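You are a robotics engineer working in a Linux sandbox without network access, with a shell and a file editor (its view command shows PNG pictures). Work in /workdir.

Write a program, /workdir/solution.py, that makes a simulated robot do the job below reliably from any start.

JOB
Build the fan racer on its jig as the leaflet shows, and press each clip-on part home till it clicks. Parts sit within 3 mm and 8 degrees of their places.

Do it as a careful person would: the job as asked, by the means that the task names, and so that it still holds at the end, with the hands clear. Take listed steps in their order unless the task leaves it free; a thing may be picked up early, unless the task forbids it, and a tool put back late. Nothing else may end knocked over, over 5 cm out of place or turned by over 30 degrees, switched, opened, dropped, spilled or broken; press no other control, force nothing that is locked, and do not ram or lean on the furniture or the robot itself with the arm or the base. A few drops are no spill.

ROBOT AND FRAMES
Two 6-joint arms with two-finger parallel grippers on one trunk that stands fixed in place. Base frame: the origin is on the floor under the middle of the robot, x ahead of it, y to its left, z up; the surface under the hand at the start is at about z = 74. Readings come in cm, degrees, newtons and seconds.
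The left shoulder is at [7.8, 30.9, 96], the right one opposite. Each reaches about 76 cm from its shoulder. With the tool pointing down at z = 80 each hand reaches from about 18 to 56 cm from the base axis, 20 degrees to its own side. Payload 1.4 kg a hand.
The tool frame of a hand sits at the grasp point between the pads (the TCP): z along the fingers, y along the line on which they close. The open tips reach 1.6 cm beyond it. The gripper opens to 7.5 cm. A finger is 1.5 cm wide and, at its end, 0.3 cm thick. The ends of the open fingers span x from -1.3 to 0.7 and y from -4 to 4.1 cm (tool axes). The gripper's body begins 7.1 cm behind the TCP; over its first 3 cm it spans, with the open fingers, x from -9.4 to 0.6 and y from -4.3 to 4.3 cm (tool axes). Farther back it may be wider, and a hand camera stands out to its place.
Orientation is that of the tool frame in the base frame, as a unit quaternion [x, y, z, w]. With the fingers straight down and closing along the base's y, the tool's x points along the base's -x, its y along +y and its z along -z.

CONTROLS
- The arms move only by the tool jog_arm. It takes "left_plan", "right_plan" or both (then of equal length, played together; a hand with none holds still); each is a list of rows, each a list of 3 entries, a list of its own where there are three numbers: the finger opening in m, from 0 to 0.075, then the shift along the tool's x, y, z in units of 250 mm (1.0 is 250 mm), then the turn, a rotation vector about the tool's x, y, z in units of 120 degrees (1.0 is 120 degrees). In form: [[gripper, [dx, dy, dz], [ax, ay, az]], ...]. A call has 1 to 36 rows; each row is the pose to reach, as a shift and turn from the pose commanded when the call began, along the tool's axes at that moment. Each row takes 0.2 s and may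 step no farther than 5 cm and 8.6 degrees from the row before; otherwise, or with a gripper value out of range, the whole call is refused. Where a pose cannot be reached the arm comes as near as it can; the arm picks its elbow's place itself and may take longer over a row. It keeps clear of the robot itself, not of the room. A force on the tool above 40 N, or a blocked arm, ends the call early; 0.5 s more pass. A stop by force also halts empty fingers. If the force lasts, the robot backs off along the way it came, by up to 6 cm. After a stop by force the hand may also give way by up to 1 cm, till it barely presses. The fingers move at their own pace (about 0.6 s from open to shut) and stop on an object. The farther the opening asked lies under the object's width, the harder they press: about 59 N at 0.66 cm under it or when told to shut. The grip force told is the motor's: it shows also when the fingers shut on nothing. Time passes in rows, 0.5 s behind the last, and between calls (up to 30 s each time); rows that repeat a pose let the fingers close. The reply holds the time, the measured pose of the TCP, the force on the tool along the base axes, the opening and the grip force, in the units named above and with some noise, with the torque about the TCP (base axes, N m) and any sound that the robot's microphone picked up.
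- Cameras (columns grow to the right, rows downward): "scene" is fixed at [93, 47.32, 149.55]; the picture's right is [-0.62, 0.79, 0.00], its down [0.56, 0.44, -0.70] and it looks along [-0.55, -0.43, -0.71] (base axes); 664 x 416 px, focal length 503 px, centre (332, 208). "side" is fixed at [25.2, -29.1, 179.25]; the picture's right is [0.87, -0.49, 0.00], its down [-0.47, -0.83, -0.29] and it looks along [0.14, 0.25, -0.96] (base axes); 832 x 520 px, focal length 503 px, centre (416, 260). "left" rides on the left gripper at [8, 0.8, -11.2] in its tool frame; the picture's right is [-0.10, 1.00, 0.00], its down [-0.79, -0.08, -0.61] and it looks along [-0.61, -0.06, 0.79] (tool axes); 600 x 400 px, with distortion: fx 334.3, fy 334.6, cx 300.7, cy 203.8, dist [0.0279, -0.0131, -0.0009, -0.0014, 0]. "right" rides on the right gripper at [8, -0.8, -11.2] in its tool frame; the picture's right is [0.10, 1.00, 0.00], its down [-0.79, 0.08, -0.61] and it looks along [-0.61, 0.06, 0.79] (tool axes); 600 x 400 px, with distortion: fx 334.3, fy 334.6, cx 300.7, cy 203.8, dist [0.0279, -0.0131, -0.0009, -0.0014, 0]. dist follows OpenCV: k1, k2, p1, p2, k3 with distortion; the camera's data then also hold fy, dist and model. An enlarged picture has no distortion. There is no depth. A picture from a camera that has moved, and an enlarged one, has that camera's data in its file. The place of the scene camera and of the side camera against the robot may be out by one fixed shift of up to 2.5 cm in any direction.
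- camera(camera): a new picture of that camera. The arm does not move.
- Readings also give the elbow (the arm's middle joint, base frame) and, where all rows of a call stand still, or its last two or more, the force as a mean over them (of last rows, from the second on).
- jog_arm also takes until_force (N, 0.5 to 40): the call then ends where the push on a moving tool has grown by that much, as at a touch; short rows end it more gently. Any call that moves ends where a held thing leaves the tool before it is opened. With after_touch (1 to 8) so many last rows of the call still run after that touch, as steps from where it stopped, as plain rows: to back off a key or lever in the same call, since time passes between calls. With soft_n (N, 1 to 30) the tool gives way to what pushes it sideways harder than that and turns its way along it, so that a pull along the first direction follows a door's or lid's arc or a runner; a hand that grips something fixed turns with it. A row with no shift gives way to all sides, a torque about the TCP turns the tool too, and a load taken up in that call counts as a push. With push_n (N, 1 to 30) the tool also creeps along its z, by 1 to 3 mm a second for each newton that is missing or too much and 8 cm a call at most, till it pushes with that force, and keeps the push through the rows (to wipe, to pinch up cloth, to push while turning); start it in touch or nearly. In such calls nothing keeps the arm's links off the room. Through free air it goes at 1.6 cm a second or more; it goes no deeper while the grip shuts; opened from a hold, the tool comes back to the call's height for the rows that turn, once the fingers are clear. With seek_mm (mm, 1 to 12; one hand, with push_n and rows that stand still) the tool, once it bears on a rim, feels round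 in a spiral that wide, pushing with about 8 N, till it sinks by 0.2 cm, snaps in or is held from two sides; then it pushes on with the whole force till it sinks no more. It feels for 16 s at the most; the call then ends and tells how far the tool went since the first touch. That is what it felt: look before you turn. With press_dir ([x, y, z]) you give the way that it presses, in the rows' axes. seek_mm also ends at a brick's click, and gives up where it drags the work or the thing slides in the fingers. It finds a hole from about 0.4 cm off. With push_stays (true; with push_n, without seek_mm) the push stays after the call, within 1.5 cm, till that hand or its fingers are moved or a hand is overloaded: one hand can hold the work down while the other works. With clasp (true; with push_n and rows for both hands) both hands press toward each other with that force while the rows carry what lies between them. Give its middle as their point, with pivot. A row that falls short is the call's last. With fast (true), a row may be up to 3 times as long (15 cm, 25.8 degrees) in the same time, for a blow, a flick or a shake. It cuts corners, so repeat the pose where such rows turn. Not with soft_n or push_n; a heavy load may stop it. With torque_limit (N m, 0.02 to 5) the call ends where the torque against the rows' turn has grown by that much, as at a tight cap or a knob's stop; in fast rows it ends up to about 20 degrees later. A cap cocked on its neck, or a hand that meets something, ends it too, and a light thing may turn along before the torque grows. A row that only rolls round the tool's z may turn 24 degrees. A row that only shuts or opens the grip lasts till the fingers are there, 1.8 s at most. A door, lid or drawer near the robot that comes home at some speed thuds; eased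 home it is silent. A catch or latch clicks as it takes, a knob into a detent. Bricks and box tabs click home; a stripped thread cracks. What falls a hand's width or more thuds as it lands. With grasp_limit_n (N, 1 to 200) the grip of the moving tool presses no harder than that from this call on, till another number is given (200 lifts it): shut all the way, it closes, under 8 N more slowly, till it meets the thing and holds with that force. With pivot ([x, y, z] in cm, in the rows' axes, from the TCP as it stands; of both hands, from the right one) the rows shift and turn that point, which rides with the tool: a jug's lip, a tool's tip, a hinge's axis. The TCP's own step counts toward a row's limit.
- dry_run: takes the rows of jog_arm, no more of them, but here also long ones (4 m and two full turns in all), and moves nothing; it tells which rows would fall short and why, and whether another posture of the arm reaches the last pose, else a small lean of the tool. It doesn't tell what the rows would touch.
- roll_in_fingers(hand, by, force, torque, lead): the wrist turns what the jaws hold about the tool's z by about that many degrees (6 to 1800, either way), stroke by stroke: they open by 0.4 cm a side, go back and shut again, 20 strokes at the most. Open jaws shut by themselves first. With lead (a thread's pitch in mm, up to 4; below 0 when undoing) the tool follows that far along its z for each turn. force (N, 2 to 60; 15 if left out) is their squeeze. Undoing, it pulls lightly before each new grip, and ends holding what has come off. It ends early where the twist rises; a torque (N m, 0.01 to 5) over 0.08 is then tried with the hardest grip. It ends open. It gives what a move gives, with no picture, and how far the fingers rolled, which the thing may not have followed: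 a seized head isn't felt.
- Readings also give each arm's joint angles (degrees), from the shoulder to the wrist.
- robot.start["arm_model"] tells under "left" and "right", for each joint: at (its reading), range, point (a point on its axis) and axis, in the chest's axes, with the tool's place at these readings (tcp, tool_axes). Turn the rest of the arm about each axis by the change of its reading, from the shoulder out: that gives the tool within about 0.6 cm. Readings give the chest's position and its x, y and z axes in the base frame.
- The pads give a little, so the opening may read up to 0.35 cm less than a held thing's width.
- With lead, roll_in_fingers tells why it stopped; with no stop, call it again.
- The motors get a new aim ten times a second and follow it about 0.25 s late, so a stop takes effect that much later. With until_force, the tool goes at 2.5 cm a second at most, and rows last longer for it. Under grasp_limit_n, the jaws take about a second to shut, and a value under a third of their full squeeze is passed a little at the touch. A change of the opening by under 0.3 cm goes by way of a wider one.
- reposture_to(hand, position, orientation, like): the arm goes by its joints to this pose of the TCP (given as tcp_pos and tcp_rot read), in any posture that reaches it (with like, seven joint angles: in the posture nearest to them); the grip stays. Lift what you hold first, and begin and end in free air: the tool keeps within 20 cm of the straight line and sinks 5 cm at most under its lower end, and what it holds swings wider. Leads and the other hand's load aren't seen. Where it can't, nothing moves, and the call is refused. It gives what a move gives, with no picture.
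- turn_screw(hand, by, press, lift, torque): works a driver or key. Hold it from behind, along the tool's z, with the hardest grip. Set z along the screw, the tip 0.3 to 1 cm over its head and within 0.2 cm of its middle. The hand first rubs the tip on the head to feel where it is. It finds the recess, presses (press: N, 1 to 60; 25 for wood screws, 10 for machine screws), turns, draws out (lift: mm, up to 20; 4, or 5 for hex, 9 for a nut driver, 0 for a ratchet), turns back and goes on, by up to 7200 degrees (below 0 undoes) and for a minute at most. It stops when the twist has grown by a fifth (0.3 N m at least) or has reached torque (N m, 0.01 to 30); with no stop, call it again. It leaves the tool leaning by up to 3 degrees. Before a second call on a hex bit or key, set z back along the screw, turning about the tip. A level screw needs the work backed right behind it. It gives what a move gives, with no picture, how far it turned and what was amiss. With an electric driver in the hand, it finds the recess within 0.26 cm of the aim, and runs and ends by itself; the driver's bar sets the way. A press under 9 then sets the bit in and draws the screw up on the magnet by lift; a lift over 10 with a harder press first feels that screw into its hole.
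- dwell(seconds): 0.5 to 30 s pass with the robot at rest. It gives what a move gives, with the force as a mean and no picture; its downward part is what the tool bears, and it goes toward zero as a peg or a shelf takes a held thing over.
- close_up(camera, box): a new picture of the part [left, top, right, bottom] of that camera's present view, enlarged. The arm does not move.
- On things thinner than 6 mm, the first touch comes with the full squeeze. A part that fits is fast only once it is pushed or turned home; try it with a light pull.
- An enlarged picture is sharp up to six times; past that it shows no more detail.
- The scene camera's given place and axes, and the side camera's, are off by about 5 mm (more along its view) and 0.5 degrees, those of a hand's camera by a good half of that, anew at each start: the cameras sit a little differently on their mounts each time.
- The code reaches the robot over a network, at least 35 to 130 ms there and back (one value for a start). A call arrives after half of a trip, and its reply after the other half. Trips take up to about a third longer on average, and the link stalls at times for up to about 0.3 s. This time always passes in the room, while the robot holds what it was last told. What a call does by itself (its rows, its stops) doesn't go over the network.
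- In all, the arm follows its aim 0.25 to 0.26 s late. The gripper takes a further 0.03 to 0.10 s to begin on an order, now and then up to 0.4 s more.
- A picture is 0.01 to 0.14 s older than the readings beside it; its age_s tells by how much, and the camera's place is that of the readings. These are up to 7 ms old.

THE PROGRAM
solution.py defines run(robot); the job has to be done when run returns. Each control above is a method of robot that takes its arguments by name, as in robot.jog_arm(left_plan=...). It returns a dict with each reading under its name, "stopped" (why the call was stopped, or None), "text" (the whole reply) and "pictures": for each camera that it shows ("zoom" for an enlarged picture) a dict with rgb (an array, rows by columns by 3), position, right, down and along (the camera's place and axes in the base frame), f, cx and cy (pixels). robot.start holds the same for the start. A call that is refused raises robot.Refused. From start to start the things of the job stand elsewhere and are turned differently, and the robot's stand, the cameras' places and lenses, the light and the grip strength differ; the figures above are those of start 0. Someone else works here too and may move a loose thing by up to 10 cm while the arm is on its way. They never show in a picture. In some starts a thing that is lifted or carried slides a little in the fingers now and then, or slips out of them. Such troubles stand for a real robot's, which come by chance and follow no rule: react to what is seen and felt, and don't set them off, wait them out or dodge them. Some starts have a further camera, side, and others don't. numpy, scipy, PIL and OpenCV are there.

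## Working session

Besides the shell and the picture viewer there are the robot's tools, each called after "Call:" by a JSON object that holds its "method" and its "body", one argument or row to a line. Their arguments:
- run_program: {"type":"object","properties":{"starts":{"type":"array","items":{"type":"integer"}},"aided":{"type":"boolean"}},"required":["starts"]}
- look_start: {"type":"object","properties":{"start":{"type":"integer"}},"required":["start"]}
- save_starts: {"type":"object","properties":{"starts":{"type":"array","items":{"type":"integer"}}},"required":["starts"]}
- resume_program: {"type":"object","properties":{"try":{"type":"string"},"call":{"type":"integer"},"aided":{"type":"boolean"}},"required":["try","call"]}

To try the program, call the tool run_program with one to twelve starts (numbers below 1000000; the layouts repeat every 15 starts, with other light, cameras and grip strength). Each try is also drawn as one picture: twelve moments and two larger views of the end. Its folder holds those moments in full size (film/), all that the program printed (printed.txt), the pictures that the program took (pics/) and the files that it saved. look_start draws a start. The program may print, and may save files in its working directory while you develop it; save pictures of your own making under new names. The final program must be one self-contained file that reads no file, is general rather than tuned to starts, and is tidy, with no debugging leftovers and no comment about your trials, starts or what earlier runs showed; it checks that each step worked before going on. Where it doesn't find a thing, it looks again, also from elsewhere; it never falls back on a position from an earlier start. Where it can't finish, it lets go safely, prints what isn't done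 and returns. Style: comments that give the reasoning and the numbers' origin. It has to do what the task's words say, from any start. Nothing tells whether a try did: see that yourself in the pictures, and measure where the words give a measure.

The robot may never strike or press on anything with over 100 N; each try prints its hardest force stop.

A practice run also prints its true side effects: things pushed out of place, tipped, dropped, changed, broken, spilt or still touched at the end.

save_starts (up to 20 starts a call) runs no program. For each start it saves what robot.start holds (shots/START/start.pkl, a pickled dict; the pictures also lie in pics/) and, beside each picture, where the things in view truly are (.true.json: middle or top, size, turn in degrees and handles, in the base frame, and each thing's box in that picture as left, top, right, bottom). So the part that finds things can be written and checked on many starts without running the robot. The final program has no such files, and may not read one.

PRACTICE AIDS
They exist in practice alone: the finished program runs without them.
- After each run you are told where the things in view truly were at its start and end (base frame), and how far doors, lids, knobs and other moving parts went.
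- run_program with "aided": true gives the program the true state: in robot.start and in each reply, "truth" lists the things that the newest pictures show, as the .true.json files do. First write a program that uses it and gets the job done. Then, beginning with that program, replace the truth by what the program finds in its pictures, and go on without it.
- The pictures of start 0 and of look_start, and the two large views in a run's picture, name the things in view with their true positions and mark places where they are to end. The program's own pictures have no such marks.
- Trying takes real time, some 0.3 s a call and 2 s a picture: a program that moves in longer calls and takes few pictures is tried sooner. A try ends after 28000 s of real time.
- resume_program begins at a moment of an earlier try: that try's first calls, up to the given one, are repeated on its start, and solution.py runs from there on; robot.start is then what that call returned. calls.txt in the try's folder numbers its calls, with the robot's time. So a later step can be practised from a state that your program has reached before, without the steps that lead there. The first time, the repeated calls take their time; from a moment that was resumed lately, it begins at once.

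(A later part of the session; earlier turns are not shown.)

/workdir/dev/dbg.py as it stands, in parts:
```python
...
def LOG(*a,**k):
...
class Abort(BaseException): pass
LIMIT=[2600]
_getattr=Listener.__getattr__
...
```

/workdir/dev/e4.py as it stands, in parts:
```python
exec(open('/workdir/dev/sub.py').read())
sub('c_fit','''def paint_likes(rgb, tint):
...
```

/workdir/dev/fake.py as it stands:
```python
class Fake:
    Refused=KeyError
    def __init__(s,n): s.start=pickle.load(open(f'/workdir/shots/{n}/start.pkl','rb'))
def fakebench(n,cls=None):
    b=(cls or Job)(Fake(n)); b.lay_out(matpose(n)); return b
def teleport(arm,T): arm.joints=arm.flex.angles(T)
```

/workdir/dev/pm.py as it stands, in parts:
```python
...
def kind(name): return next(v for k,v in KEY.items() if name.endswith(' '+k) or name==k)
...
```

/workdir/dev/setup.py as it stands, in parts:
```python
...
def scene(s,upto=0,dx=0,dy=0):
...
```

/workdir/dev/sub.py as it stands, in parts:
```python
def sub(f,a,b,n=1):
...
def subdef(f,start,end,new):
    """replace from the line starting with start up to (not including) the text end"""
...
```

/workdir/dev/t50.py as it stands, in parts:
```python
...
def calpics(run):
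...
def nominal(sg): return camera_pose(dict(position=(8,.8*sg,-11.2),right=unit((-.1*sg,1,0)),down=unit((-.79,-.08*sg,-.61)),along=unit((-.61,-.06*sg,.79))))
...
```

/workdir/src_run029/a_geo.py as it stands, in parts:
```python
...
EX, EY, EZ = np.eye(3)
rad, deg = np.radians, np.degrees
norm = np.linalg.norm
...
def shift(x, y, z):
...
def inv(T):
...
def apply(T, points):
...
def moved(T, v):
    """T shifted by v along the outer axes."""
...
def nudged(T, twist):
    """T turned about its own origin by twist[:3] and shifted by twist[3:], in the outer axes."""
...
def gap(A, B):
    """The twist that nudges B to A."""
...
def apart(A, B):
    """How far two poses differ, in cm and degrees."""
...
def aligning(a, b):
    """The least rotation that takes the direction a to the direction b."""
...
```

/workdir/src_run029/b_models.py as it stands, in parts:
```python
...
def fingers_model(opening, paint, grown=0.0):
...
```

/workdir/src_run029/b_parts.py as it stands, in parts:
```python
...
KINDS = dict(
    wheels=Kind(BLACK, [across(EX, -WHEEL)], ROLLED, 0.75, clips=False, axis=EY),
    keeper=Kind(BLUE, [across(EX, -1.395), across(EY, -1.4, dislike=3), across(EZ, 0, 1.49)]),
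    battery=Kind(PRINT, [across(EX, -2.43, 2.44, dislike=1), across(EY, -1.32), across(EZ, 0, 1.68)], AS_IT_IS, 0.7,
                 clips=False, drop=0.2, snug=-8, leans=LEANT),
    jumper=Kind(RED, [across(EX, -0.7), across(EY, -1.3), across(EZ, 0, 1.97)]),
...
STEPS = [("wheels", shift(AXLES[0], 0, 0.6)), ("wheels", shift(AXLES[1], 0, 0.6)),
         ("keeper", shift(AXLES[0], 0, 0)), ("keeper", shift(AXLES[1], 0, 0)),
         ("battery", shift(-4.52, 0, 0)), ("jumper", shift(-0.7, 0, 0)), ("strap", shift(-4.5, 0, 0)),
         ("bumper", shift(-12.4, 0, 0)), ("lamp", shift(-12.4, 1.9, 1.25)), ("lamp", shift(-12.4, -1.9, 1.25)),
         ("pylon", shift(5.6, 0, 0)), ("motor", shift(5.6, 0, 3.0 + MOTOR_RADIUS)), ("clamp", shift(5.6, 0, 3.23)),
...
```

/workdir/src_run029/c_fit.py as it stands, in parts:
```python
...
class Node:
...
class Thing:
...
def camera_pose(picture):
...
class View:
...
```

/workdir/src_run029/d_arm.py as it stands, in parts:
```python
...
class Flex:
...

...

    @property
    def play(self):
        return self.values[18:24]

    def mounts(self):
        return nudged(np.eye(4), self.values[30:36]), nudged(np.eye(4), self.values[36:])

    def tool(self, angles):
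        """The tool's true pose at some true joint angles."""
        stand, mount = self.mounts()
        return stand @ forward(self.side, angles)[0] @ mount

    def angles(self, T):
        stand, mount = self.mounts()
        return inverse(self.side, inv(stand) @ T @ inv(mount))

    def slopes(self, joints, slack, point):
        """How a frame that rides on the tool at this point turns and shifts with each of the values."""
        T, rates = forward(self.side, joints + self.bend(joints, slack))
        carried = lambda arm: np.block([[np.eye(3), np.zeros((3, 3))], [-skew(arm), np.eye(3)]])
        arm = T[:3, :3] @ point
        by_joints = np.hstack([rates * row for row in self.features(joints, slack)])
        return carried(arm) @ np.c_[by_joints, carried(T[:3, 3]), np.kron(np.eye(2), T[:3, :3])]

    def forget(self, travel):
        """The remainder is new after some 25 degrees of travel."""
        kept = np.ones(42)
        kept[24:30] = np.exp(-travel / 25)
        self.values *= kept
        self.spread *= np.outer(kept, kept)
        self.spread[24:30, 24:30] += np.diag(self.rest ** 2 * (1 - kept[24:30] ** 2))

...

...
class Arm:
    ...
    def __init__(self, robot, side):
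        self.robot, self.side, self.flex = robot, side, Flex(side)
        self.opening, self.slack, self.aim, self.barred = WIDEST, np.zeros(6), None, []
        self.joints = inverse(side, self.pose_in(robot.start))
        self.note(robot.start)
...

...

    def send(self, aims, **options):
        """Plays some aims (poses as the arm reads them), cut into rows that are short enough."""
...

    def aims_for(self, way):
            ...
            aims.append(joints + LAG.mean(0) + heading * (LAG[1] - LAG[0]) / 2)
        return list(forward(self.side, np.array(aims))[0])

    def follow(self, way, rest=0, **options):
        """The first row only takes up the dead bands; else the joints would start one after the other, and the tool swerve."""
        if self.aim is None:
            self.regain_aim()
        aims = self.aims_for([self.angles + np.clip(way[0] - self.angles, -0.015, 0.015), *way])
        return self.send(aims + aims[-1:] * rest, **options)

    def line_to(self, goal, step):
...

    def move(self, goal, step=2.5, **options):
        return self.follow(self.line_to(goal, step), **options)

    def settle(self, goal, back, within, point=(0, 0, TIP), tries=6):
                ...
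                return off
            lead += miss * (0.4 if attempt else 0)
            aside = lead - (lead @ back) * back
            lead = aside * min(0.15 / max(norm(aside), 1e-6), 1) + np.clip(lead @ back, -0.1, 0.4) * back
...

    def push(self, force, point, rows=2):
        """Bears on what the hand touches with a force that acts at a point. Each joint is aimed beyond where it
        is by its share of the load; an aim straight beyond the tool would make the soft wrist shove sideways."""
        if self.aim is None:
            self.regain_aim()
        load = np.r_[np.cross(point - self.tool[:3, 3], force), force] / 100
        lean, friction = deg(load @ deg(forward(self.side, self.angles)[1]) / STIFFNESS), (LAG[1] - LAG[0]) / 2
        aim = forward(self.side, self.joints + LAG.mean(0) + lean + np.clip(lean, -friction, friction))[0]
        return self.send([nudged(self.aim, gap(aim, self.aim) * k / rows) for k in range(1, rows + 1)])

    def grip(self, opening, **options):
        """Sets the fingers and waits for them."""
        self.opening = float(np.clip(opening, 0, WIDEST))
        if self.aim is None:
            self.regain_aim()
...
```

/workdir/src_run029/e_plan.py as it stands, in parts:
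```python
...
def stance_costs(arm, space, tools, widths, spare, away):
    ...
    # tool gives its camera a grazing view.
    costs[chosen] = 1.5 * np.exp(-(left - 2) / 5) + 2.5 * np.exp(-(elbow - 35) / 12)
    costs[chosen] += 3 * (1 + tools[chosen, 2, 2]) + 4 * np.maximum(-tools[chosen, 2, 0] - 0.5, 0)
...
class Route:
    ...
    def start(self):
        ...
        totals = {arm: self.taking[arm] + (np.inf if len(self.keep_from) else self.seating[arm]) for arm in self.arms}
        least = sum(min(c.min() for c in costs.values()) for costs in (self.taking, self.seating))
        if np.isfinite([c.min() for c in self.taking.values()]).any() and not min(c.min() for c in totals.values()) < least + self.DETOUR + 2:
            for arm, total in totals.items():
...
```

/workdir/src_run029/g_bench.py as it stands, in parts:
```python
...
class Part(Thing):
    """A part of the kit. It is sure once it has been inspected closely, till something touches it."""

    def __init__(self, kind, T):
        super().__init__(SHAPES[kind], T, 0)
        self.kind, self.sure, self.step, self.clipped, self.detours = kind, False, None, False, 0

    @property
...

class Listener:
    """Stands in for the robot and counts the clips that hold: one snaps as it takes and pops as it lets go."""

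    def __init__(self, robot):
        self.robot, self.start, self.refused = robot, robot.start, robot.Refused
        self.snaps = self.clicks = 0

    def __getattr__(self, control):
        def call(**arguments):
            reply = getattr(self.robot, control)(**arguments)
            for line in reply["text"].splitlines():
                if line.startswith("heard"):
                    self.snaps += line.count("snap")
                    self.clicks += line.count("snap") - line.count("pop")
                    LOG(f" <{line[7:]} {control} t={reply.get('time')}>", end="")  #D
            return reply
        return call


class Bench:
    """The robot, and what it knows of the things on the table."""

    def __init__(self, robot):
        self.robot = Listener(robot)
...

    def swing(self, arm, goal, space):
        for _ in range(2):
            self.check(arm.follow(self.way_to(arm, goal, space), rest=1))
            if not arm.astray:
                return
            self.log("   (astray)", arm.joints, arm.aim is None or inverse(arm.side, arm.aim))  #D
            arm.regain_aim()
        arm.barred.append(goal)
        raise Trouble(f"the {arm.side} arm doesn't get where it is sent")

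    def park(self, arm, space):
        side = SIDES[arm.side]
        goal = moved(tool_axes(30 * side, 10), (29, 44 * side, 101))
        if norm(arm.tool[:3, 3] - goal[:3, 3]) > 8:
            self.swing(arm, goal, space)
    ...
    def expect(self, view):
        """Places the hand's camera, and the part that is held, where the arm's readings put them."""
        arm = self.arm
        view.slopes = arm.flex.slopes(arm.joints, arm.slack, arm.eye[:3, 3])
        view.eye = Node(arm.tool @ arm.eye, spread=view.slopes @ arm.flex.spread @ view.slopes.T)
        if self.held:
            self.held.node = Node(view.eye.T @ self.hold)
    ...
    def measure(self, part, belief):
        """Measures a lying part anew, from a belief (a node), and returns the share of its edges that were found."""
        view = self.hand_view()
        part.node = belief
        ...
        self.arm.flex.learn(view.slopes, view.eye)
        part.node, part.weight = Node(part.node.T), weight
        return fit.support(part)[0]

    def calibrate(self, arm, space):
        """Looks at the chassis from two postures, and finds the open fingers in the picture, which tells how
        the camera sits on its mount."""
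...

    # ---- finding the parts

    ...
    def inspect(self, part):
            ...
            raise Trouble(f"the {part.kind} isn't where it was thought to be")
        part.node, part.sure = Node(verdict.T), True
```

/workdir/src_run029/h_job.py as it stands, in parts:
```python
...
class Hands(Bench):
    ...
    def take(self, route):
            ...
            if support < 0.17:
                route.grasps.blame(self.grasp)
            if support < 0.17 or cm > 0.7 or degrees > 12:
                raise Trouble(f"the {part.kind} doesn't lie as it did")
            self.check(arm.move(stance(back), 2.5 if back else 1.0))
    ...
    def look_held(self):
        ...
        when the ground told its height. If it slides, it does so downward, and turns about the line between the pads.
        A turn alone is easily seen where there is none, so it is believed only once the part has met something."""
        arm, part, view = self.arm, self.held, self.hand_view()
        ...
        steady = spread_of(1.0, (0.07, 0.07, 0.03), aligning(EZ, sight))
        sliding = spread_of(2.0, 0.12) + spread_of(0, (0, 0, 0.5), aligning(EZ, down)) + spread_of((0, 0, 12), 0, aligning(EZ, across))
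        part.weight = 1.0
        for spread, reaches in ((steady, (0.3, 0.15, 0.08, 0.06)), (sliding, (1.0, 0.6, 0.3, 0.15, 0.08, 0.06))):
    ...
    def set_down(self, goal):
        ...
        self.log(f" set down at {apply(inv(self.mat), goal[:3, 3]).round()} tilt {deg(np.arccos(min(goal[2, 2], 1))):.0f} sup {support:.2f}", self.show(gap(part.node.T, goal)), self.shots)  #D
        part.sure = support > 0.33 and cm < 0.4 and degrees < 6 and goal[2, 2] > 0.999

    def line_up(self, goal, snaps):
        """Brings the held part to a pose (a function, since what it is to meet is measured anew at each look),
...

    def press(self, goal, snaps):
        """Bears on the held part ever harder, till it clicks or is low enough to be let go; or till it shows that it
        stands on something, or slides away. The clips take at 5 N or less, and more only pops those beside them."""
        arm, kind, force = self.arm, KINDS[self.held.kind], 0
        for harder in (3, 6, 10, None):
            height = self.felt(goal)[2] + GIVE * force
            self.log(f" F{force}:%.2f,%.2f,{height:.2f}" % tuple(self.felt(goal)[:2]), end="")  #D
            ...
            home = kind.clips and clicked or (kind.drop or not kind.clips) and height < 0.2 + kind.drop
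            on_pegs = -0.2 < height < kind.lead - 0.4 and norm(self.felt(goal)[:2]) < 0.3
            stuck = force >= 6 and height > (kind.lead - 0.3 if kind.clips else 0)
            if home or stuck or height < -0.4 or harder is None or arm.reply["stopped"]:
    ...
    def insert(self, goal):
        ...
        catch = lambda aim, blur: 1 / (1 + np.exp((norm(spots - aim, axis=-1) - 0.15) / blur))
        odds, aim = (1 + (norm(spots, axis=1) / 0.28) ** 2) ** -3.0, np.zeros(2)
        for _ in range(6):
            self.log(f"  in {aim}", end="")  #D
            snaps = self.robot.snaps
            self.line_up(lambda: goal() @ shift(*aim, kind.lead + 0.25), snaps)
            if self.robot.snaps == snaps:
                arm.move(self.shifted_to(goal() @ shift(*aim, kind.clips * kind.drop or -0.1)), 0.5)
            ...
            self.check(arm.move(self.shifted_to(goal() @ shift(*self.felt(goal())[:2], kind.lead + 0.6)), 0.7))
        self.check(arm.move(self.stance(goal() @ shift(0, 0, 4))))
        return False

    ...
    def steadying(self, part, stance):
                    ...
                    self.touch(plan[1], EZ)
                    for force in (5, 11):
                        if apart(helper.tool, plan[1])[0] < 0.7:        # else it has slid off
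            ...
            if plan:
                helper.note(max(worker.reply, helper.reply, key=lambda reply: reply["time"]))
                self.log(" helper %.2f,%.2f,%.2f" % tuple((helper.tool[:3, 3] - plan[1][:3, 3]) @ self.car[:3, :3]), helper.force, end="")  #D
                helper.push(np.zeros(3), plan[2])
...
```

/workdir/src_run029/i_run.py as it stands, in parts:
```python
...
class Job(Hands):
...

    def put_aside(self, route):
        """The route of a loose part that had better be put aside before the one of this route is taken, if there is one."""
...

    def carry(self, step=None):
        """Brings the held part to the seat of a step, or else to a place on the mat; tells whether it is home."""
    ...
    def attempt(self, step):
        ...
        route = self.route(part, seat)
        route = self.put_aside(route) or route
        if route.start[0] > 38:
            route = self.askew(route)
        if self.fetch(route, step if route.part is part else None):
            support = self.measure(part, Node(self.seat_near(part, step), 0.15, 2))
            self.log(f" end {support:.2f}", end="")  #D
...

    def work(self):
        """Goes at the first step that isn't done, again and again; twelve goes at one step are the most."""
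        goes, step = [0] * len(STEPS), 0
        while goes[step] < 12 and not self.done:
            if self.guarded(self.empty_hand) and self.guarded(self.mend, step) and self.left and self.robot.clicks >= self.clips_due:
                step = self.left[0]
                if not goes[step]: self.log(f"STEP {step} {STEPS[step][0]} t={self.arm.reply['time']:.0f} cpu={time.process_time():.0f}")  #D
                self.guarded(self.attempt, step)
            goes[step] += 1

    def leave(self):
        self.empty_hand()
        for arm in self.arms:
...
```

```bash
cd /workdir; cat > dev/t54.py <<'EOF'
exec(open('dev/setup.py').read())
# taking cost of near parts before/after the car grows
for s in range(15):
    b=scene(s,0)
    near=[p for p in b.parts if abs(apply(inv(b.car),p.centre)[1])<5+p.shape.radius+3.5 and abs(apply(inv(b.car),p.centre)[0])<18+p.shape.radius]
    for p in near:
        last=max(k for k,(kind,_) in enumerate(STEPS) if kind==p.kind); out=[]
        for upto in sorted({0,min(2,last),last}):
            others=b.parts
            ph=[]
            for k in range(upto):
                q=Part(STEPS[k][0],b.car@STEPS[k][1]); q.step=k; ph.append(q)
            b.parts=[p]+ph
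            r=b.route(p,b.car@STEPS[last][1]); out.append((upto,round(float(min(c.min() for c in r.taking.values())),1)))
            b.parts=others
        print(s,p.kind,apply(inv(b.car),p.centre).round(1)[:2],out,flush=True)
EOF
time python3 dev/t54.py
```

```text
0 bumper [-11.9   8. ] [(0, 4.7), (2, 4.7), (7, 4.7)]
0 guard [22. -5.] [(0, 1.5), (2, 1.5), (15, 1.5)]
0 lamp [-0.7 -7.1] [(0, 4.1), (2, 4.1), (9, 4.1)]
0 jumper [-4.2 -5.3] [(0, 1.9), (2, 1.9), (5, 1.9)]
0 battery [-15.6  -8.6] [(0, 1.8), (2, 1.8), (4, 1.8)]
1 keeper [-8.3  7.1] [(0, 3.2), (2, 3.5), (3, 3.5)]
1 bumper [-6.5 -7.3] [(0, 2.2), (2, 2.2), (7, 2.2)]
1 guard [22. -5.] [(0, 1.4), (2, 1.4), (15, 1.4)]
1 clamp [16.5  1.2] [(0, 1.3), (2, 1.3), (12, 1.3)]
1 jumper [16.5  9.9] [(0, 2.3), (2, 2.3), (5, 2.3)]
1 fin [11.7 -5.9] [(0, 1.0), (2, 1.0), (14, 1.0)]
2 strap [-5.4 -6.9] [(0, 1.5), (2, 1.5), (6, 1.5)]
2 guard [22. -5.] [(0, 1.4), (2, 1.4), (15, 1.4)]
2 pylon [-3.6  8.9] [(0, 2.6), (2, 2.6), (10, 2.6)]
2 jumper [4.3 7.8] [(0, 3.1), (2, 3.1), (5, 3.1)]
3 keeper [-1.4 -8.2] [(0, 2.6), (2, 2.6), (3, 2.6)]
3 guard [22. -5.] [(0, 1.6), (2, 1.6), (15, 1.6)]
3 pylon [16.7  0.5] [(0, 2.0), (2, 2.0), (10, 2.0)]
3 jumper [-2.3  9.9] [(0, inf), (2, inf), (5, inf)]
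3 wheels [-15.8  -9.4] [(0, 2.5), (1, 2.5)]
4 strap [-15.3  -8.7] [(0, 1.5), (2, 1.5), (6, 1.5)]
4 bumper [ -9.  -10.8] [(0, 2.1), (2, 2.1), (7, 2.1)]
4 guard [22. -5.] [(0, 1.4), (2, 1.4), (15, 1.4)]
4 lamp [-13.3   5.7] [(0, 5.3), (2, 5.3), (9, 5.3)]
4 pylon [8.  9.1] [(0, 1.9), (2, 1.9), (10, 1.9)]
5 guard [22. -5.] [(0, 1.5), (2, 1.5), (15, 1.5)]
5 lamp [ 6.2 -6.4] [(0, 4.2), (2, 4.2), (9, 4.2)]
5 lamp [-9.9  4.7] [(0, 5.3), (2, 20.6), (9, 20.6)]
5 jumper [11.3  8.1] [(0, 3.7), (2, 3.7), (5, 3.7)]
5 battery [-15.   -6.9] [(0, 1.8), (2, 1.8), (4, 1.8)]
5 wheels [ -3.7 -10.1] [(0, 2.4), (1, 2.4)]
6 keeper [-18.9  -4. ] [(0, 1.8), (2, 1.8), (3, 1.8)]
6 strap [14.2  9.2] [(0, 1.9), (2, 1.9), (6, 1.9)]
6 guard [22. -5.] [(0, 1.4), (2, 1.4), (15, 1.4)]
6 clamp [ 1.1 -6.6] [(0, 1.1), (2, 1.1), (12, 1.1)]
6 fin [ -1.  -12.5] [(0, 1.0), (2, 1.0), (14, 1.0)]
7 guard [22. -5.] [(0, 1.5), (2, 1.5), (15, 1.5)]
7 lamp [-15.5   2.5] [(0, 4.9), (2, 4.9), (9, 4.9)]
7 pylon [-7.5 -6.7] [(0, 1.7), (2, 1.8), (10, 1.8)]
7 fin [ 1.8 -7. ] [(0, 1.4), (2, 1.4), (14, 1.4)]
8 guard [22. -5.] [(0, 1.4), (2, 1.4), (15, 1.4)]
8 lamp [-17.3   8.5] [(0, 5.1), (2, 5.1), (9, 5.1)]
8 clamp [16.7 -9.8] [(0, 1.1), (2, 1.1), (12, 1.1)]
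8 jumper [ 6.6 -8.6] [(0, 1.4), (2, 1.4), (5, 1.4)]
8 battery [-9.1 -7.5] [(0, 1.7), (2, 1.7), (4, 1.7)]
8 wheels [-10.5   7.9] [(0, 2.8), (1, 3.2)]
9 keeper [7.4 9.4] [(0, 2.7), (2, 2.7), (3, 2.7)]
9 guard [22. -5.] [(0, 1.4), (2, 1.4), (15, 1.4)]
9 clamp [15.2  0.5] [(0, 1.2), (2, 1.2), (12, 1.2)]
9 wheels [-13.2   8.3] [(0, 2.7), (1, 2.7)]
10 guard [22. -5.] [(0, 1.5), (2, 1.5), (15, 1.5)]
10 lamp [3.9 9.2] [(0, 7.0), (2, 7.6), (9, 7.6)]
10 clamp [-3.2  9.8] [(0, 3.6), (2, 4.6), (12, 4.6)]
10 battery [18.7  3.1] [(0, 2.5), (2, 2.5), (4, 2.5)]
11 keeper [-17.   10.1] [(0, 9.0), (2, 9.0), (3, 9.0)]
11 guard [22. -5.] [(0, 1.6), (2, 1.6), (15, 1.6)]
11 lamp [-1.3 -5.9] [(0, 4.4), (2, 4.5), (9, 4.5)]
11 lamp [-18.1   6.5] [(0, 6.3), (2, 6.3), (9, 6.3)]
11 wheels [-20.8 -10.2] [(0, 2.5), (1, 2.5)]
11 fin [ -3.4 -11. ] [(0, 1.3), (2, 1.3), (14, 1.3)]
12 strap [-16.3  -9. ] [(0, 1.4), (2, 1.4), (6, 1.4)]
12 guard [22. -5.] [(0, 1.4), (2, 1.4), (15, 1.4)]
12 lamp [-17.3   7.5] [(0, 4.4), (2, 4.4), (9, 4.4)]
12 wheels [-3.5  8.1] [(0, 2.9), (1, 2.9)]
13 keeper [-10.8   7.1] [(0, 2.7), (2, 2.7), (3, 2.7)]
13 strap [-10.1  -6.4] [(0, 1.5), (2, 1.5), (6, 1.5)]
13 guard [22. -5.] [(0, 1.4), (2, 1.4), (15, 1.4)]
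13 fin [ 16.6 -11. ] [(0, 1.0), (2, 1.0), (14, 1.0)]
14 strap [-3.2 -7.3] [(0, 1.7), (2, 1.7), (6, 1.7)]
14 guard [22. -5.] [(0, 1.5), (2, 1.5), (15, 1.5)]
14 lamp [-0.8  8.6] [(0, 6.3), (2, 6.4), (9, 6.4)]
14 wheels [-19.4   7.1] [(0, 3.0), (1, 3.0)]
real	1m32.235s
user	1m30.941s
sys	0m1.017s
```

```bash
cd /workdir; cat > /tmp/e1.py <<'EOF'
exec(open('/workdir/dev/sub.py').read())
# ---- arm
f='src/d_arm.py'
sub(f,'''        self.opening, self.slack, self.aim, self.barred = WIDEST, np.zeros(6), None, []
''','''        self.opening, self.slack, self.barred = WIDEST, np.zeros(6), []
        self.aim, self.stops = None, 0
''')
subdef(f,'    @property\n    def astray','    def send(','''    @property
    def aimless(self):
        """Rows count from the last aim, which is unknown after a row that fell short or a stop of either arm."""
        return self.aim is None or self.stops < self.robot.stops

    @property
    def astray(self):
        """Whether it has come to rest farther from its aim than friction accounts for."""
        return self.aimless or np.abs(inverse(self.side, self.aim) - self.joints).max() > 4

    def aim_at(self, joints):
        return forward(self.side, np.clip(joints, LOWEST - 2, HIGHEST + 2))[0]

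    def regain_aim(self):
        """A move to a given pose sets the aim anew."""
        self.note(self.robot.latest)
        self.aim = self.aim_at(self.joints)
        with suppress(self.robot.refused):
            self.note(self.robot.reposture_to(hand=self.side, position=self.aim[:3, 3].tolist(),
                                              orientation=Rotation.from_matrix(self.aim[:3, :3]).as_quat().tolist()))
        self.stops = self.robot.stops

    def come_to_rest(self):
        """The joints may creep on after the last row; those of a stretched arm for a second or two."""
        for _ in range(6):
            before = self.tool
            self.note(self.robot.dwell(seconds=0.5))
            if apart(before, self.tool)[0] < 0.07:
                return

''')
sub(f,'''        return list(forward(self.side, np.array(aims))[0])
''','''        return list(self.aim_at(np.array(aims)))
''')
sub(f,'''    def follow(self, way, rest=0, **options):
        """The first row only takes up the dead bands; else the joints would start one after the other, and the tool swerve."""
        if self.aim is None:
            self.regain_aim()
        aims = self.aims_for([self.angles + np.clip(way[0] - self.angles, -0.015, 0.015), *way])
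        return self.send(aims + aims[-1:] * rest, **options)
''','''    def follow(self, way):
        """The first row only takes up the dead bands; else the joints would start one after the other, and the tool swerve."""
        if self.aimless:
            self.regain_aim()
        return self.send(self.aims_for([self.angles + np.clip(way[0] - self.angles, -0.015, 0.015), *way]))
''')
sub(f,'''    def move(self, goal, step=2.5, **options):
        return self.follow(self.line_to(goal, step), **options)
''','''    def move(self, goal, step=2.5):
        return self.follow(self.line_to(goal, step))
''')
sub(f,'''            lead += miss * (0.4 if attempt else 0)
''','''            if attempt == 2 and off > 0.35:     # friction doesn't account for that much
                LOG(" <regain>", end="")  #D
                self.regain_aim()
            lead += miss * (0.4 if attempt else 0)
''')
subdef(f,'    def push(','    def grip(','''    def push(self, force, point, rows=2):
        """Bears on what the hand touches with a force that acts at a point. Each joint is aimed beyond where it
        is by its share of the load; an aim straight beyond the tool would make the soft wrist shove sideways.
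        An arm with a joint some 9 degrees off its aim counts as blocked, so the force is cut short of that."""
        if self.aimless:
            self.regain_aim()
        load = np.r_[np.cross(point - self.tool[:3, 3], force), force] / 100
        lean, friction = deg(load @ deg(forward(self.side, self.angles)[1]) / STIFFNESS), (LAG[1] - LAG[0]) / 2
        lean *= 7 / max(np.abs(lean).max(), 7)
        aim = self.aim_at(self.joints + LAG.mean(0) + lean + np.clip(lean, -friction, friction))
        return self.send([nudged(self.aim, gap(aim, self.aim) * k / rows) for k in range(1, rows + 1)])

''')
sub(f,'''        self.opening = float(np.clip(opening, 0, WIDEST))
        if self.aim is None:''','''        self.opening = float(np.clip(opening, 0, WIDEST))
        if self.aimless:''')
# ---- bench
f='src/g_bench.py'
sub(f,'''    """A part of the kit. It is sure once it has been inspected closely, till something touches it."""''',
'''    """A part of the kit. It is sure once it has been inspected closely, till something touches it.
    It is doubted if it may be the other way round than it is thought to be."""''')
sub(f,'''        self.kind, self.sure, self.step, self.clipped, self.detours = kind, False, None, False, 0
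''','''        self.kind, self.step, self.detours = kind, None, 0
        self.sure = self.doubted = self.clipped = False
''')
subdef(f,'class Listener:','class Bench:','''class Listener:
    """Stands in for the robot, and counts its stops and the clips that hold: one snaps as it takes and pops as it lets go."""

    def __init__(self, robot):
        self.robot, self.start, self.latest, self.refused = robot, robot.start, robot.start, robot.Refused
        self.snaps = self.clicks = self.stops = 0

    def __getattr__(self, control):
        def call(**arguments):
            reply = getattr(self.robot, control)(**arguments)
            if control != "close_up":
                self.latest, self.stops = reply, self.stops + bool(reply["stopped"])
                if reply["stopped"]: LOG(f" <STOP {reply['stopped'][:90]} t={reply['time']}>", end="")  #D
            for line in reply["text"].splitlines():
                if line.startswith("heard"):
                    self.snaps += line.count("snap")
                    self.clicks += line.count("snap") - line.count("pop")
                    LOG(f" <{line[7:]} {control} t={reply.get('time')}>", end="")  #D
            return reply
        return call


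''')
subdef(f,'    def swing(','    def park(','''    def swing(self, arm, goal, space):
        """An arm that ends half a centimetre or more off may have lost its aim, and goes once more."""
        for again in range(2):
            self.check(arm.follow(self.way_to(arm, goal, space)))
            if arm.astray or apart(arm.tool, goal)[0] > 0.5:
                arm.come_to_rest()
            if not arm.astray and (again or apart(arm.tool, goal)[0] < 0.5):
                return
            self.log(f"   (astray {apart(arm.tool, goal)[0]:.2f})", arm.joints.round(), arm.aimless or (inverse(arm.side, arm.aim) - arm.joints).round(1))  #D
            arm.regain_aim()
        arm.barred.append(goal)
        raise Trouble(f"the {arm.side} arm doesn't get where it is sent")

''')
sub(f,'''        arm = self.arm
        picture = self.picture(arm.side)
''','''        arm = self.arm
        arm.come_to_rest()
        picture = self.picture(arm.side)
''')
sub(f,'''        """Measures a lying part anew, from a belief (a node), and returns the share of its edges that were found."""''',
'''        """Measures a lying part anew, from a belief (a node), and returns the share of its edges that were found.
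        If it is as good as hidden, that tells nothing, and the share is a middling one."""''')
sub(f,'''        part.node, part.weight = Node(part.node.T), weight
        return fit.support(part)[0]
''','''        part.node, part.weight = Node(part.node.T), weight
        share, _, shown = fit.support(part)
        if shown < 12: self.log(f" (shown {shown:.1f})", end="")  #D
        return (share * shown + 0.3 * 2) / (shown + 2)
''')
subdef(f,'    def calibrate(','    # ---- finding the parts','''    def find_fingers(self, view):
        """The share of the open fingers' edges that a view shows, and the camera's pose on the tool by them. It may sit
        7 mm off on its mount, too far for the edges to pull it in, so the fit begins from several sides."""
        view.hand, found = None, []
        for offset in np.vstack([np.zeros(3), 0.45 * np.eye(3), -0.45 * np.eye(3)]):
            fingers = Thing(fingers_model(self.arm.width, BLACK), Node(view.eye.T @ inv(self.arm.eye), 0.35, 0.3))
            fingers.node.T = fingers.node.T @ shift(*offset)
            fit = Fit([view], self.things + [fingers], (0.5, 0.3, 0.18, 0.1, 0.06), spacing=4)
            found.append((fit.support(fingers)[0], inv(fingers.node.T) @ view.eye.T))
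        self.log("cal", self.arm.side, [round(f[0], 2) for f in found], max(found, key=lambda pair: pair[0])[1][:3, 3] - self.arm.eye[:3, 3])  #D
        return max(found, key=lambda pair: pair[0])

    def calibrate(self, arm, space):
        """Looks at the chassis from two postures or more, till it is clear how the camera sits on its mount."""
        side, locks, best = SIDES[arm.side], 0, (0.25, arm.eye)
        for ahead, aside, tilt, roll in ((-8, 8, 12, 0), (-10, 8, 28, 25), (-12, 3, 20, -20), (-9, 12, 10, 40), (-13, 6, 30, 0)):
            self.travel(arm, moved(tool_axes(-10 * side, tilt, roll * side), self.car[:3, 3] + (ahead, aside * side, 13)), space)
            view = self.look()
            if view.locked:
                locks, best = locks + 1, max(best, self.find_fingers(view), key=lambda pair: pair[0])
            if locks > 1 and best[0] > 0.42:
                break
        if locks < 2:
            raise Trouble(f"the {arm.side} camera doesn't make out the chassis")
        before, arm.eye = arm.eye, best[1]
        arm.flex.values[36:] = gap(arm.flex.mounts()[1] @ before @ inv(arm.eye), np.eye(4))

''')
sub(f,'''        part.node, part.sure = Node(verdict.T), True''','''        part.node, part.sure, part.doubted = Node(verdict.T), True, verdict.margin < 0.025 and not part.detours''')
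# ---- plan
f='src/e_plan.py'
sub(f,'2.5 * np.exp(-(elbow - 35) / 12)','4 * np.exp(-(elbow - 35) / 11)')
sub(f,'''    @property
    def direct(self):''','''    @property
    def hardship(self):
        """The cost of the easiest grasp where the part lies."""
        return min(costs.min() for costs in self.taking.values())

    @property
    def direct(self):''')
sub(f,'''        least = sum(min(c.min() for c in costs.values()) for costs in (self.taking, self.seating))
        if np.isfinite([c.min() for c in self.taking.values()]).any() and not''','''        least = self.hardship + min(c.min() for c in self.seating.values())
        if np.isfinite(self.hardship) and not''')
# ---- hands
f='src/h_job.py'
sub(f,'''        A turn alone is easily seen where there is none, so it is believed only once the part has met something."""''',
'''        A turn alone is easily seen where there is none, so it is believed only once the part has met something;
        and never of a lamp, whose chrome foot mirrors what is round it."""''')
sub(f,'''        sliding = spread_of(2.0, 0.12) + spread_of(0, (0, 0, 0.5), aligning(EZ, down)) + spread_of((0, 0, 12), 0, aligning(EZ, across))
''','''        sliding = spread_of(1.5, 0.12) + spread_of(0, (0, 0, 0.5), aligning(EZ, down))
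        sliding += spread_of((0, 0, 12 * (part.kind != "lamp")), 0, aligning(EZ, across))
''')
sub(f,'''        part.sure = support > 0.33 and cm < 0.4 and degrees < 6 and goal[2, 2] > 0.999''',
'''        part.sure = support > 0.33 and cm < 0.4 and degrees < 6 and goal[2, 2] > 0.999 and not part.doubted''')
subdef(f,'    def line_up(','    def press(','''    def line_up(self, goal, snaps, hold):
        """Brings the held part to a pose (a function, since what it is to meet is measured anew at each look),
        till it is seen within a millimetre of it. It is turned only higher up, and not at all once it has snapped in.
        Tells whether it is near enough to go on, and still about as it was in some hold: the hand has no room for another."""
        arm = self.arm
        askew = lambda: apart(self.hold, hold)[1] > 10
        self.check(arm.move(self.stance(goal() @ shift(0, 0, 0.4))))
        self.look_held()
        for _ in range(4):
            if askew():
                return False
            if apart(self.stance(goal()), arm.tool)[1] > 0.8:
                self.check(arm.move(self.stance(goal() @ shift(0, 0, 0.5))))
            tool = self.shifted_to(goal())
            self.check(arm.move(tool))
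            if self.robot.snaps == snaps:
                arm.settle(tool, goal()[:3, 2], 0.06, (arm.eye @ self.hold)[:3, 3])
            if self.robot.snaps > snaps:
                return True
            self.look_held()
            self.log(" (%.2f,%.2f)" % tuple(self.felt(goal())[:2]), end="")  #D
            if norm(self.felt(goal())[:2]) < 0.09:
                break
        return self.robot.snaps > snaps or norm(self.felt(goal())[:2]) < 0.6 and not askew()

''')
sub(f,'''        arm, kind, force = self.arm, KINDS[self.held.kind], 0
        for harder in (3, 6, 10, None):
''','''        arm, kind, force = self.arm, KINDS[self.held.kind], 0
        for harder in (3, 5, None) if self.held.kind == "propeller" else (3, 6, 10, None):
''')
sub(f,'''        odds, aim = (1 + (norm(spots, axis=1) / 0.28) ** 2) ** -3.0, np.zeros(2)
''','''        odds, aim, hold = (1 + (norm(spots, axis=1) / 0.28) ** 2) ** -3.0, np.zeros(2), self.hold
''')
sub(f,'''            self.line_up(lambda: goal() @ shift(*aim, kind.lead + 0.25), snaps)
''','''            if not self.line_up(lambda: goal() @ shift(*aim, kind.lead + 0.25), snaps, hold):
                self.log(" GIVE UP", self.shots)  #D
                break
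''')
sub(f,'''        self.check(arm.move(self.stance(goal() @ shift(0, 0, 4))))
        return False''','''        self.check(arm.move(moved(arm.tool, 3 * goal()[:3, 2])))
        return False''')
sub(f,'for force in (5, 11):','for force in (3, 6):')
sub(f,'''                helper.note(max(worker.reply, helper.reply, key=lambda reply: reply["time"]))
''','''                helper.note(self.robot.latest)
''')
# ---- job
f='src/i_run.py'
subdef(f,'    def put_aside(','    def carry(','''    def removal(self, part, *points):
        """The route that puts a loose part aside, well away from some points."""
        self.log(" aside", part.kind)  #D
        if not part.sure:
            self.inspect(part)
        return self.route(part, self.car @ next(T for kind, T in STEPS if kind == part.kind), keep_from=points)

    def hindrance(self, route):
        """The removal of a loose part that is in the way of a route, if there is one."""
        part, seat = route.part, route.seat
        ends = [part.centre, seat[:3, 3]]
        distance = lambda other: norm(ends - other.centre, axis=1).min() - other.shape.radius
        near = sorted((other for other in self.parts if other is not part and other.step is None and distance(other) < 9), key=distance)
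        free = route.start[0] > 17 and near and self.route(part, seat, *near)
        if not free or not free.start[0] < route.start[0] - 8:
            return None
        other = min(near[:4], key=lambda other: min(self.route(part, seat, other).start[0], 1000) + distance(other) / 10)
        return self.removal(other, *ends, apply(free.first_stance, BULK_POINTS.mean(0) * (1, 1, 0.7)))

    def rescue(self, route):
        """The removal of a loose part that will be hard to grip once a route's part is in its seat, if there is one."""
        seated = Thing(route.part.shape, route.seat)
        for other in self.parts:
            gap_ = norm(apply(route.seat, seated.shape.hull) - other.centre, axis=1).min() - other.shape.radius
            if other is not route.part and other.step is None and gap_ < 3:
                now = self.route(other, route.seat).hardship
                self.fixed.append(seated)
                later = self.route(other, route.seat).hardship
                self.fixed.remove(seated)
                if later > now + 6:
                    return self.removal(other, route.part.centre, route.seat[:3, 3])
        return None

''')
sub(f,'''            route.grasps.blame(self.grasp)
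            step = None
''','''            route.grasps.blame(self.grasp)
            step, part.doubted = None, True
''')
sub(f,'''        route = self.put_aside(route) or route
        if route.start[0] > 38:
            route = self.askew(route)
        if self.fetch(route, step if route.part is part else None):
''','''        route = self.rescue(route) or self.hindrance(route) or route
        if route.start[0] > 38:
            route = self.askew(route)
        part.detours += part.doubted        # it is first set down in the open, for a better look
        if self.fetch(route, step if route.part is part and not part.doubted else None):
''')
subdef(f,'    def work(','    def leave(','''    def work(self):
        """Goes at the first step that isn't done, again and again, till twelve goes in a row have got it no farther."""
        step = farthest = idle = 0
        while idle < 12 and not self.done:
            if self.guarded(self.empty_hand) and self.guarded(self.mend, step) and self.left and self.robot.clicks >= self.clips_due:
                if step != self.left[0] or not farthest + idle: self.log(f"STEP {self.left[0]} {STEPS[self.left[0]][0]} t={self.arm.reply['time']:.0f} cpu={time.process_time():.0f}")  #D
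                step = self.left[0]
                self.guarded(self.attempt, step)
            reached = len(STEPS) - len(self.left) + self.robot.clicks
            farthest, idle = (reached, 0) if reached > farthest else (farthest, idle + 1)

''')
EOF
python3 /tmp/e1.py; grep -n "rest=\|until_force\|\.aim is None" src/*.py; cat dev/fake.py; cat dev/mk.sh
```

```text
src/d_arm.py:178:        return self.aim is None or np.abs(inverse(self.side, self.aim) - self.joints).max() > 4
src/d_arm.py:217:    def follow(self, way, rest=0, **options):
src/d_arm.py:219:        if self.aim is None:
src/d_arm.py:256:        if self.aim is None:
src/d_arm.py:266:        if self.aim is None:
src/g_bench.py:136:            self.check(arm.follow(self.way_to(arm, goal, space), rest=1))
src/g_bench.py:139:            self.log("   (astray)", arm.joints, arm.aim is None or inverse(arm.side, arm.aim))  #D
class Fake:
    Refused=KeyError
    def __init__(s,n): s.start=pickle.load(open(f'/workdir/shots/{n}/start.pkl','rb'))
def fakebench(n,cls=None):
    b=(cls or Job)(Fake(n)); b.lay_out(matpose(n)); return b
def teleport(arm,T): arm.joints=arm.flex.angles(T)
#!/bin/sh
cd /workdir; cat src/*.py "$@" > solution.py; python3 -m py_compile solution.pyTraceback (most recent call last):
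  File "/tmp/e1.py", line 4, in <module>
    sub(f,'''        self.opening, self.slack, self.aim, self.barred = WIDEST, np.zeros(6), None, []
    ~~~^^^^^^^^^^^^^^^^^^^^^^^^^^^^^^^^^^^^^^^^^^^^^^^^^^^^^^^^^^^^^^^^^^^^^^^^^^^^^^^^^^^^^^^^^^^^^
    ''','''        self.opening, self.slack, self.barred = WIDEST, np.zeros(6), []
    ^^^^^^^^^^^^^^^^^^^^^^^^^^^^^^^^^^^^^^^^^^^^^^^^^^^^^^^^^^^^^^^^^^^^^^^^^^^^^^
            self.aim, self.stops = None, 0
            ^^^^^^^^^^^^^^^^^^^^^^^^^^^^^^
    ''')
    ^^^^
  File "<string>", line 2, in sub
FileNotFoundError: [Errno 2] No such file or directory: '/workdir/src/src/d_arm.py.py'
```

```bash
cd /workdir; cat dev/sub.py; sed -i -E "s#^f='src/([a-z_]+)\.py'#f='\1'#" /tmp/e1.py; python3 /tmp/e1.py; grep -n "rest=\|until_force\|\.aim is None" src/*.py
```

```text
def sub(f,a,b,n=1):
    p=f'/workdir/src/{f}.py'; s=open(p).read()
    assert s.count(a)>=1,(f,a)
    assert n==0 or s.count(a)==n,(f,a,s.count(a))
    open(p,'w').write(s.replace(a,b))
def subdef(f,start,end,new):
    """replace from the line starting with start up to (not including) the text end"""
    p=f'/workdir/src/{f}.py'; s=open(p).read()
    i=s.index(start); j=s.index(end,i+len(start)) if end else len(s)
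    open(p,'w').write(s[:i]+new+s[j:])
src/d_arm.py:179:        return self.aim is None or self.stops < self.robot.stops
```

```bash
cd /workdir; cat > /tmp/e2.py <<'EOF'
exec(open('/workdir/dev/sub.py').read())
f='h_job'
sub(f,'''            on_pegs = -0.2 < height < kind.lead - 0.4 and norm(self.felt(goal)[:2]) < 0.3
''','''            on_pegs = upright and -0.2 < height < kind.lead - 0.4 and norm(self.felt(goal)[:2]) < 0.3
''')
sub(f,'''        arm, kind, force = self.arm, KINDS[self.held.kind], 0
        for harder in (3, 5, None) if self.held.kind == "propeller" else (3, 6, 10, None):
''','''        arm, kind, force, upright = self.arm, KINDS[self.held.kind], 0, self.held.kind != "propeller"
        for harder in (3, 6, 10, None) if upright else (3, 5, None):
''')
sub('i_run','''            gap_ = norm(apply(route.seat, seated.shape.hull) - other.centre, axis=1).min() - other.shape.radius
            if other is not route.part and other.step is None and gap_ < 3:''','''            distance = norm(apply(route.seat, seated.shape.hull) - other.centre, axis=1).min() - other.shape.radius
            if other is not route.part and other.step is None and distance < 3:''')
EOF
python3 /tmp/e2.py; dev/mk.sh dev/dbg.py; head -12 dev/lib.py | cut -c1-200; cat > dev/t55.py <<'EOF'
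exec(open('dev/setup.py').read())
exec(open('dev/t50.py').read().split("if __name__")[0].split('\n',1)[1])
Bench.log=staticmethod(lambda *a,**k:print(*a))
np.set_printoptions(suppress=True,precision=2)
for run in sys.argv[1:]:
    s=int(run.split('start')[1]); b=fakebench(s%15)
    for k,d in enumerate(calpics(run)):
        sg=-1 if k<2 else 1; e=nominal(sg); b.arm=b.arms[0 if sg>0 else 1]; b.arm.eye=e
        v=View(d,Node(camera_pose(d),1.2,4),np.zeros(3),(hand_model(7.5),inv(e))); v.tint=mat_tint(v,b.fixed)
        align_roughly(v,b.fixed,rng); v.tint=mat_tint(v,b.fixed); Fit([v],b.fixed,(1.2,.7,.4,.2,.12)); v.eye=Node(v.eye.T)
        print(s,end=' '); b.find_fingers(v)
EOF
time python3 dev/t55.py 029_start38 029_start30 029_start33 029_start34 029_start35 029_start36 029_start43 | sed 's/np.float64//g'
```

```text
import os
os.environ['OMP_NUM_THREADS']=os.environ['OPENBLAS_NUM_THREADS']='1'
import sys,pickle,json,glob
sys.path.insert(0,'/workdir/dev')
for f in sorted(glob.glob('/workdir/src/*.py')): exec(compile(open(f).read(),f,'exec'))
from dv import load
from mont import mont
np.set_printoptions(suppress=True,precision=3,linewidth=170)
def meas(r,side): return pose(Rotation.from_quat(r[side+'_tcp_rot']).as_matrix(),r[side+'_tcp_pos'])
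def draw(view,fit,scale=1,flip=None,crop=None):
    im=np.clip(view.rgb[...,::-1],0,255).astype(np.uint8)
    if scale!=1: im=cv2.resize(im,None,fx=scale,fy=scale,interpolation=cv2.INTER_CUBIC)
38 cal right [(0.28), (0.28), (0.51), (0.28), (0.51), (0.03), (0.51)] [ 0.27 -0.51 -0.44]
38 cal right [(0.33), (0.33), (0.5), (0.33), (0.49), (0.05), (0.33)] [ 0.27 -0.5  -0.42]
38 cal left [(0.36), (0.35), (0.36), (0.36), (0.36), (0.06), (0.36)] [ 0.43 -0.26 -0.19]
38 cal left [(0.53), (0.27), (0.53), (0.53), (0.53), (0.11), (0.53)] [ 0.43 -0.26 -0.16]
30 cal right [(0.62), (0.62), (0.62), (0.62), (0.62), (0.28), (0.62)] [-0.19 -0.14  0.28]
30 cal right [(0.56), (0.56), (0.56), (0.56), (0.56), (0.04), (0.56)] [-0.19 -0.15  0.3 ]
30 cal left [(0.45), (0.45), (0.45), (0.45), (0.45), (0.21), (0.45)] [ 0.21 -0.04  0.22]
30 cal left [(0.6), (0.31), (0.6), (0.6), (0.6), (0.29), (0.6)] [ 0.21 -0.03  0.23]
33 cal right [(0.36), (0.35), (0.58), (0.58), (0.58), (0.03), (0.58)] [ 0.24 -0.47 -0.36]
33 cal right [(0.44), (0.43), (0.6), (0.43), (0.6), (0.05), (0.44)] [ 0.25 -0.49 -0.35]
33 cal left [(0.56), (0.56), (0.05), (0.56), (0.56), (0.56), (0.56)] [-0.18  0.33  0.12]
33 cal left [(0.5), (0.5), (0.04), (0.5), (0.49), (0.49), (0.5)] [-0.18  0.34  0.12]
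34 cal right [(0.57), (0.57), (0.57), (0.57), (0.57), (0.56), (0.57)] [ 0.01 -0.01  0.39]
34 cal right [(0.64), (0.3), (0.64), (0.64), (0.64), (0.2), (0.64)] [ 0.01 -0.03  0.39]
34 cal left [(0.51), (0.51), (0.25), (0.51), (0.51), (0.51), (0.51)] [ 0.13  0.18 -0.43]
34 cal left [(0.55), (0.55), (0.36), (0.55), (0.55), (0.55), (0.55)] [ 0.13  0.18 -0.42]
35 cal right [(0.57), (0.57), (0.37), (0.57), (0.57), (0.57), (0.57)] [-0.26  0.01  0.18]
35 cal right [(0.61), (0.61), (0.42), (0.61), (0.61), (0.61), (0.61)] [-0.26  0.02  0.21]
35 cal left [(0.52), (0.52), (0.15), (0.52), (0.52), (0.52), (0.52)] [-0.33  0.27 -0.01]
35 cal left [(0.57), (0.57), (0.14), (0.57), (0.33), (0.57), (0.57)] [-0.34  0.24  0.01]
36 cal right [(0.59), (0.59), (0.35), (0.59), (0.59), (0.59), (0.59)] [-0.09  0.04  0.27]
36 cal right [(0.63), (0.63), (0.43), (0.62), (0.63), (0.62), (0.62)] [-0.09  0.03  0.28]
36 cal left [(0.6), (0.6), (0.6), (0.6), (0.6), (0.33), (0.6)] [-0.12 -0.11  0.24]
36 cal left [(0.59), (0.59), (0.59), (0.59), (0.59), (0.21), (0.59)] [-0.1  -0.1   0.24]
43 cal right [(0.6), (0.6), (0.6), (0.6), (0.6), (0.37), (0.6)] [ 0.43 -0.12 -0.23]
43 cal right [(0.51), (0.25), (0.51), (0.5), (0.51), (0.36), (0.5)] [ 0.43 -0.12 -0.2 ]
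43 cal left [(0.55), (0.55), (0.55), (0.55), (0.55), (0.29), (0.55)] [-0.05 -0.11  0.26]
43 cal left [(0.56), (0.27), (0.56), (0.56), (0.56), (0.38), (0.56)] [-0.05 -0.08  0.25]
real	0m13.582s
user	0m12.986s
sys	0m0.561s
```

```bash
cd /workdir; cat > dev/t56.py <<'EOF'
exec(open('dev/setup.py').read())
Bench.log=staticmethod(lambda *a,**k:print(*a))
for s,step in ((5,0),(5,1),(1,0),(13,0)):
    b=scene(s,step); part=next(p for p in b.parts if p.kind==STEPS[step][0] and p.step is None)
    r=b.route(part,b.seat(step)); t=time.time(); q=b.rescue(r); print(s,step,q and (q.part.kind,q.start[0]),time.time()-t)
    if q:
        c,arm,n=q.start; g,at=q.goal(arm,q.grasps.tool[n],n,False); print(apply(inv(b.car),g[:3,3]))
EOF
python3 dev/t56.py
```

```text
 aside lamp
5 0 ('lamp', np.float64(18.161263379582422)) 3.548962116241455
[-22.98 -14.52  -1.4 ]
5 1 None 2.251797914505005
1 0 None 1.2686944007873535
13 0 None 1.3660292625427246
```

```bash
cd /workdir; cat > /tmp/e3.py <<'EOF'
exec(open('/workdir/dev/sub.py').read())
sub('g_bench','for offset in np.vstack([np.zeros(3), 0.45 * np.eye(3), -0.45 * np.eye(3)]):','for offset in product((-0.4, 0, 0.4), repeat=3):')
sub('g_bench','''[round(f[0], 2) for f in found], max(''','''np.sort([f[0] for f in found])[::-5], max(''')
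EOF
python3 /tmp/e3.py; sed -i 's/LIMIT=\[2600\]/LIMIT=[2900]/' dev/dbg.py; dev/mk.sh dev/dbg.py; python3 -m pyflakes solution.py 2>&1 | head; python3 dev/t55.py 029_start38; grep -n "put_aside\|\.astray\|aimless\|latest" src/*.py | cut -c1-150; sed -n 1,14p runs/029_start30/calls.txt
```

```text
python3.13: No module named pyflakes
38 cal right [0.51 0.51 0.51 0.28 0.1  0.03] [ 0.27 -0.5  -0.44]
38 cal right [0.5  0.5  0.33 0.33 0.14 0.04] [ 0.27 -0.5  -0.42]
38 cal left [0.36 0.36 0.36 0.17 0.09 0.03] [ 0.43 -0.26 -0.19]
38 cal left [0.53 0.53 0.53 0.26 0.15 0.06] [ 0.43 -0.26 -0.16]
src/d_arm.py:177:    def aimless(self):
src/d_arm.py:184:        return self.aimless or np.abs(inverse(self.side, self.aim) - self.joints).max() > 4
src/d_arm.py:191:        self.note(self.robot.latest)
src/d_arm.py:238:        if self.aimless:
src/d_arm.py:278:        if self.aimless:
src/d_arm.py:289:        if self.aimless:
src/g_bench.py:52:        self.robot, self.start, self.latest, self.refused = robot, robot.start, robot.start, robot.Refused
src/g_bench.py:59:                self.latest, self.stops = reply, self.stops + bool(reply["stopped"])
src/g_bench.py:143:            if arm.astray or apart(arm.tool, goal)[0] > 0.5:
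src/g_bench.py:145:            if not arm.astray and (again or apart(arm.tool, goal)[0] < 0.5):
src/g_bench.py:147:            self.log(f"   (astray {apart(arm.tool, goal)[0]:.2f})", arm.joints.round(), arm.aimless or (inverse(arm.side, arm.aim) 
src/h_job.py:290:                helper.note(self.robot.latest)
1 1.2 s reposture_to
2 3.6 s jog_arm
3 3.7 s close_up
4 6.2 s jog_arm
5 6.2 s close_up
6 9.7 s jog_arm
7 10.5 s reposture_to
8 13.9 s jog_arm
9 14.0 s close_up
10 16.2 s jog_arm
11 16.3 s close_up
12 19.9 s jog_arm
13 20.0 s close_up
14 21.9 s jog_arm
```

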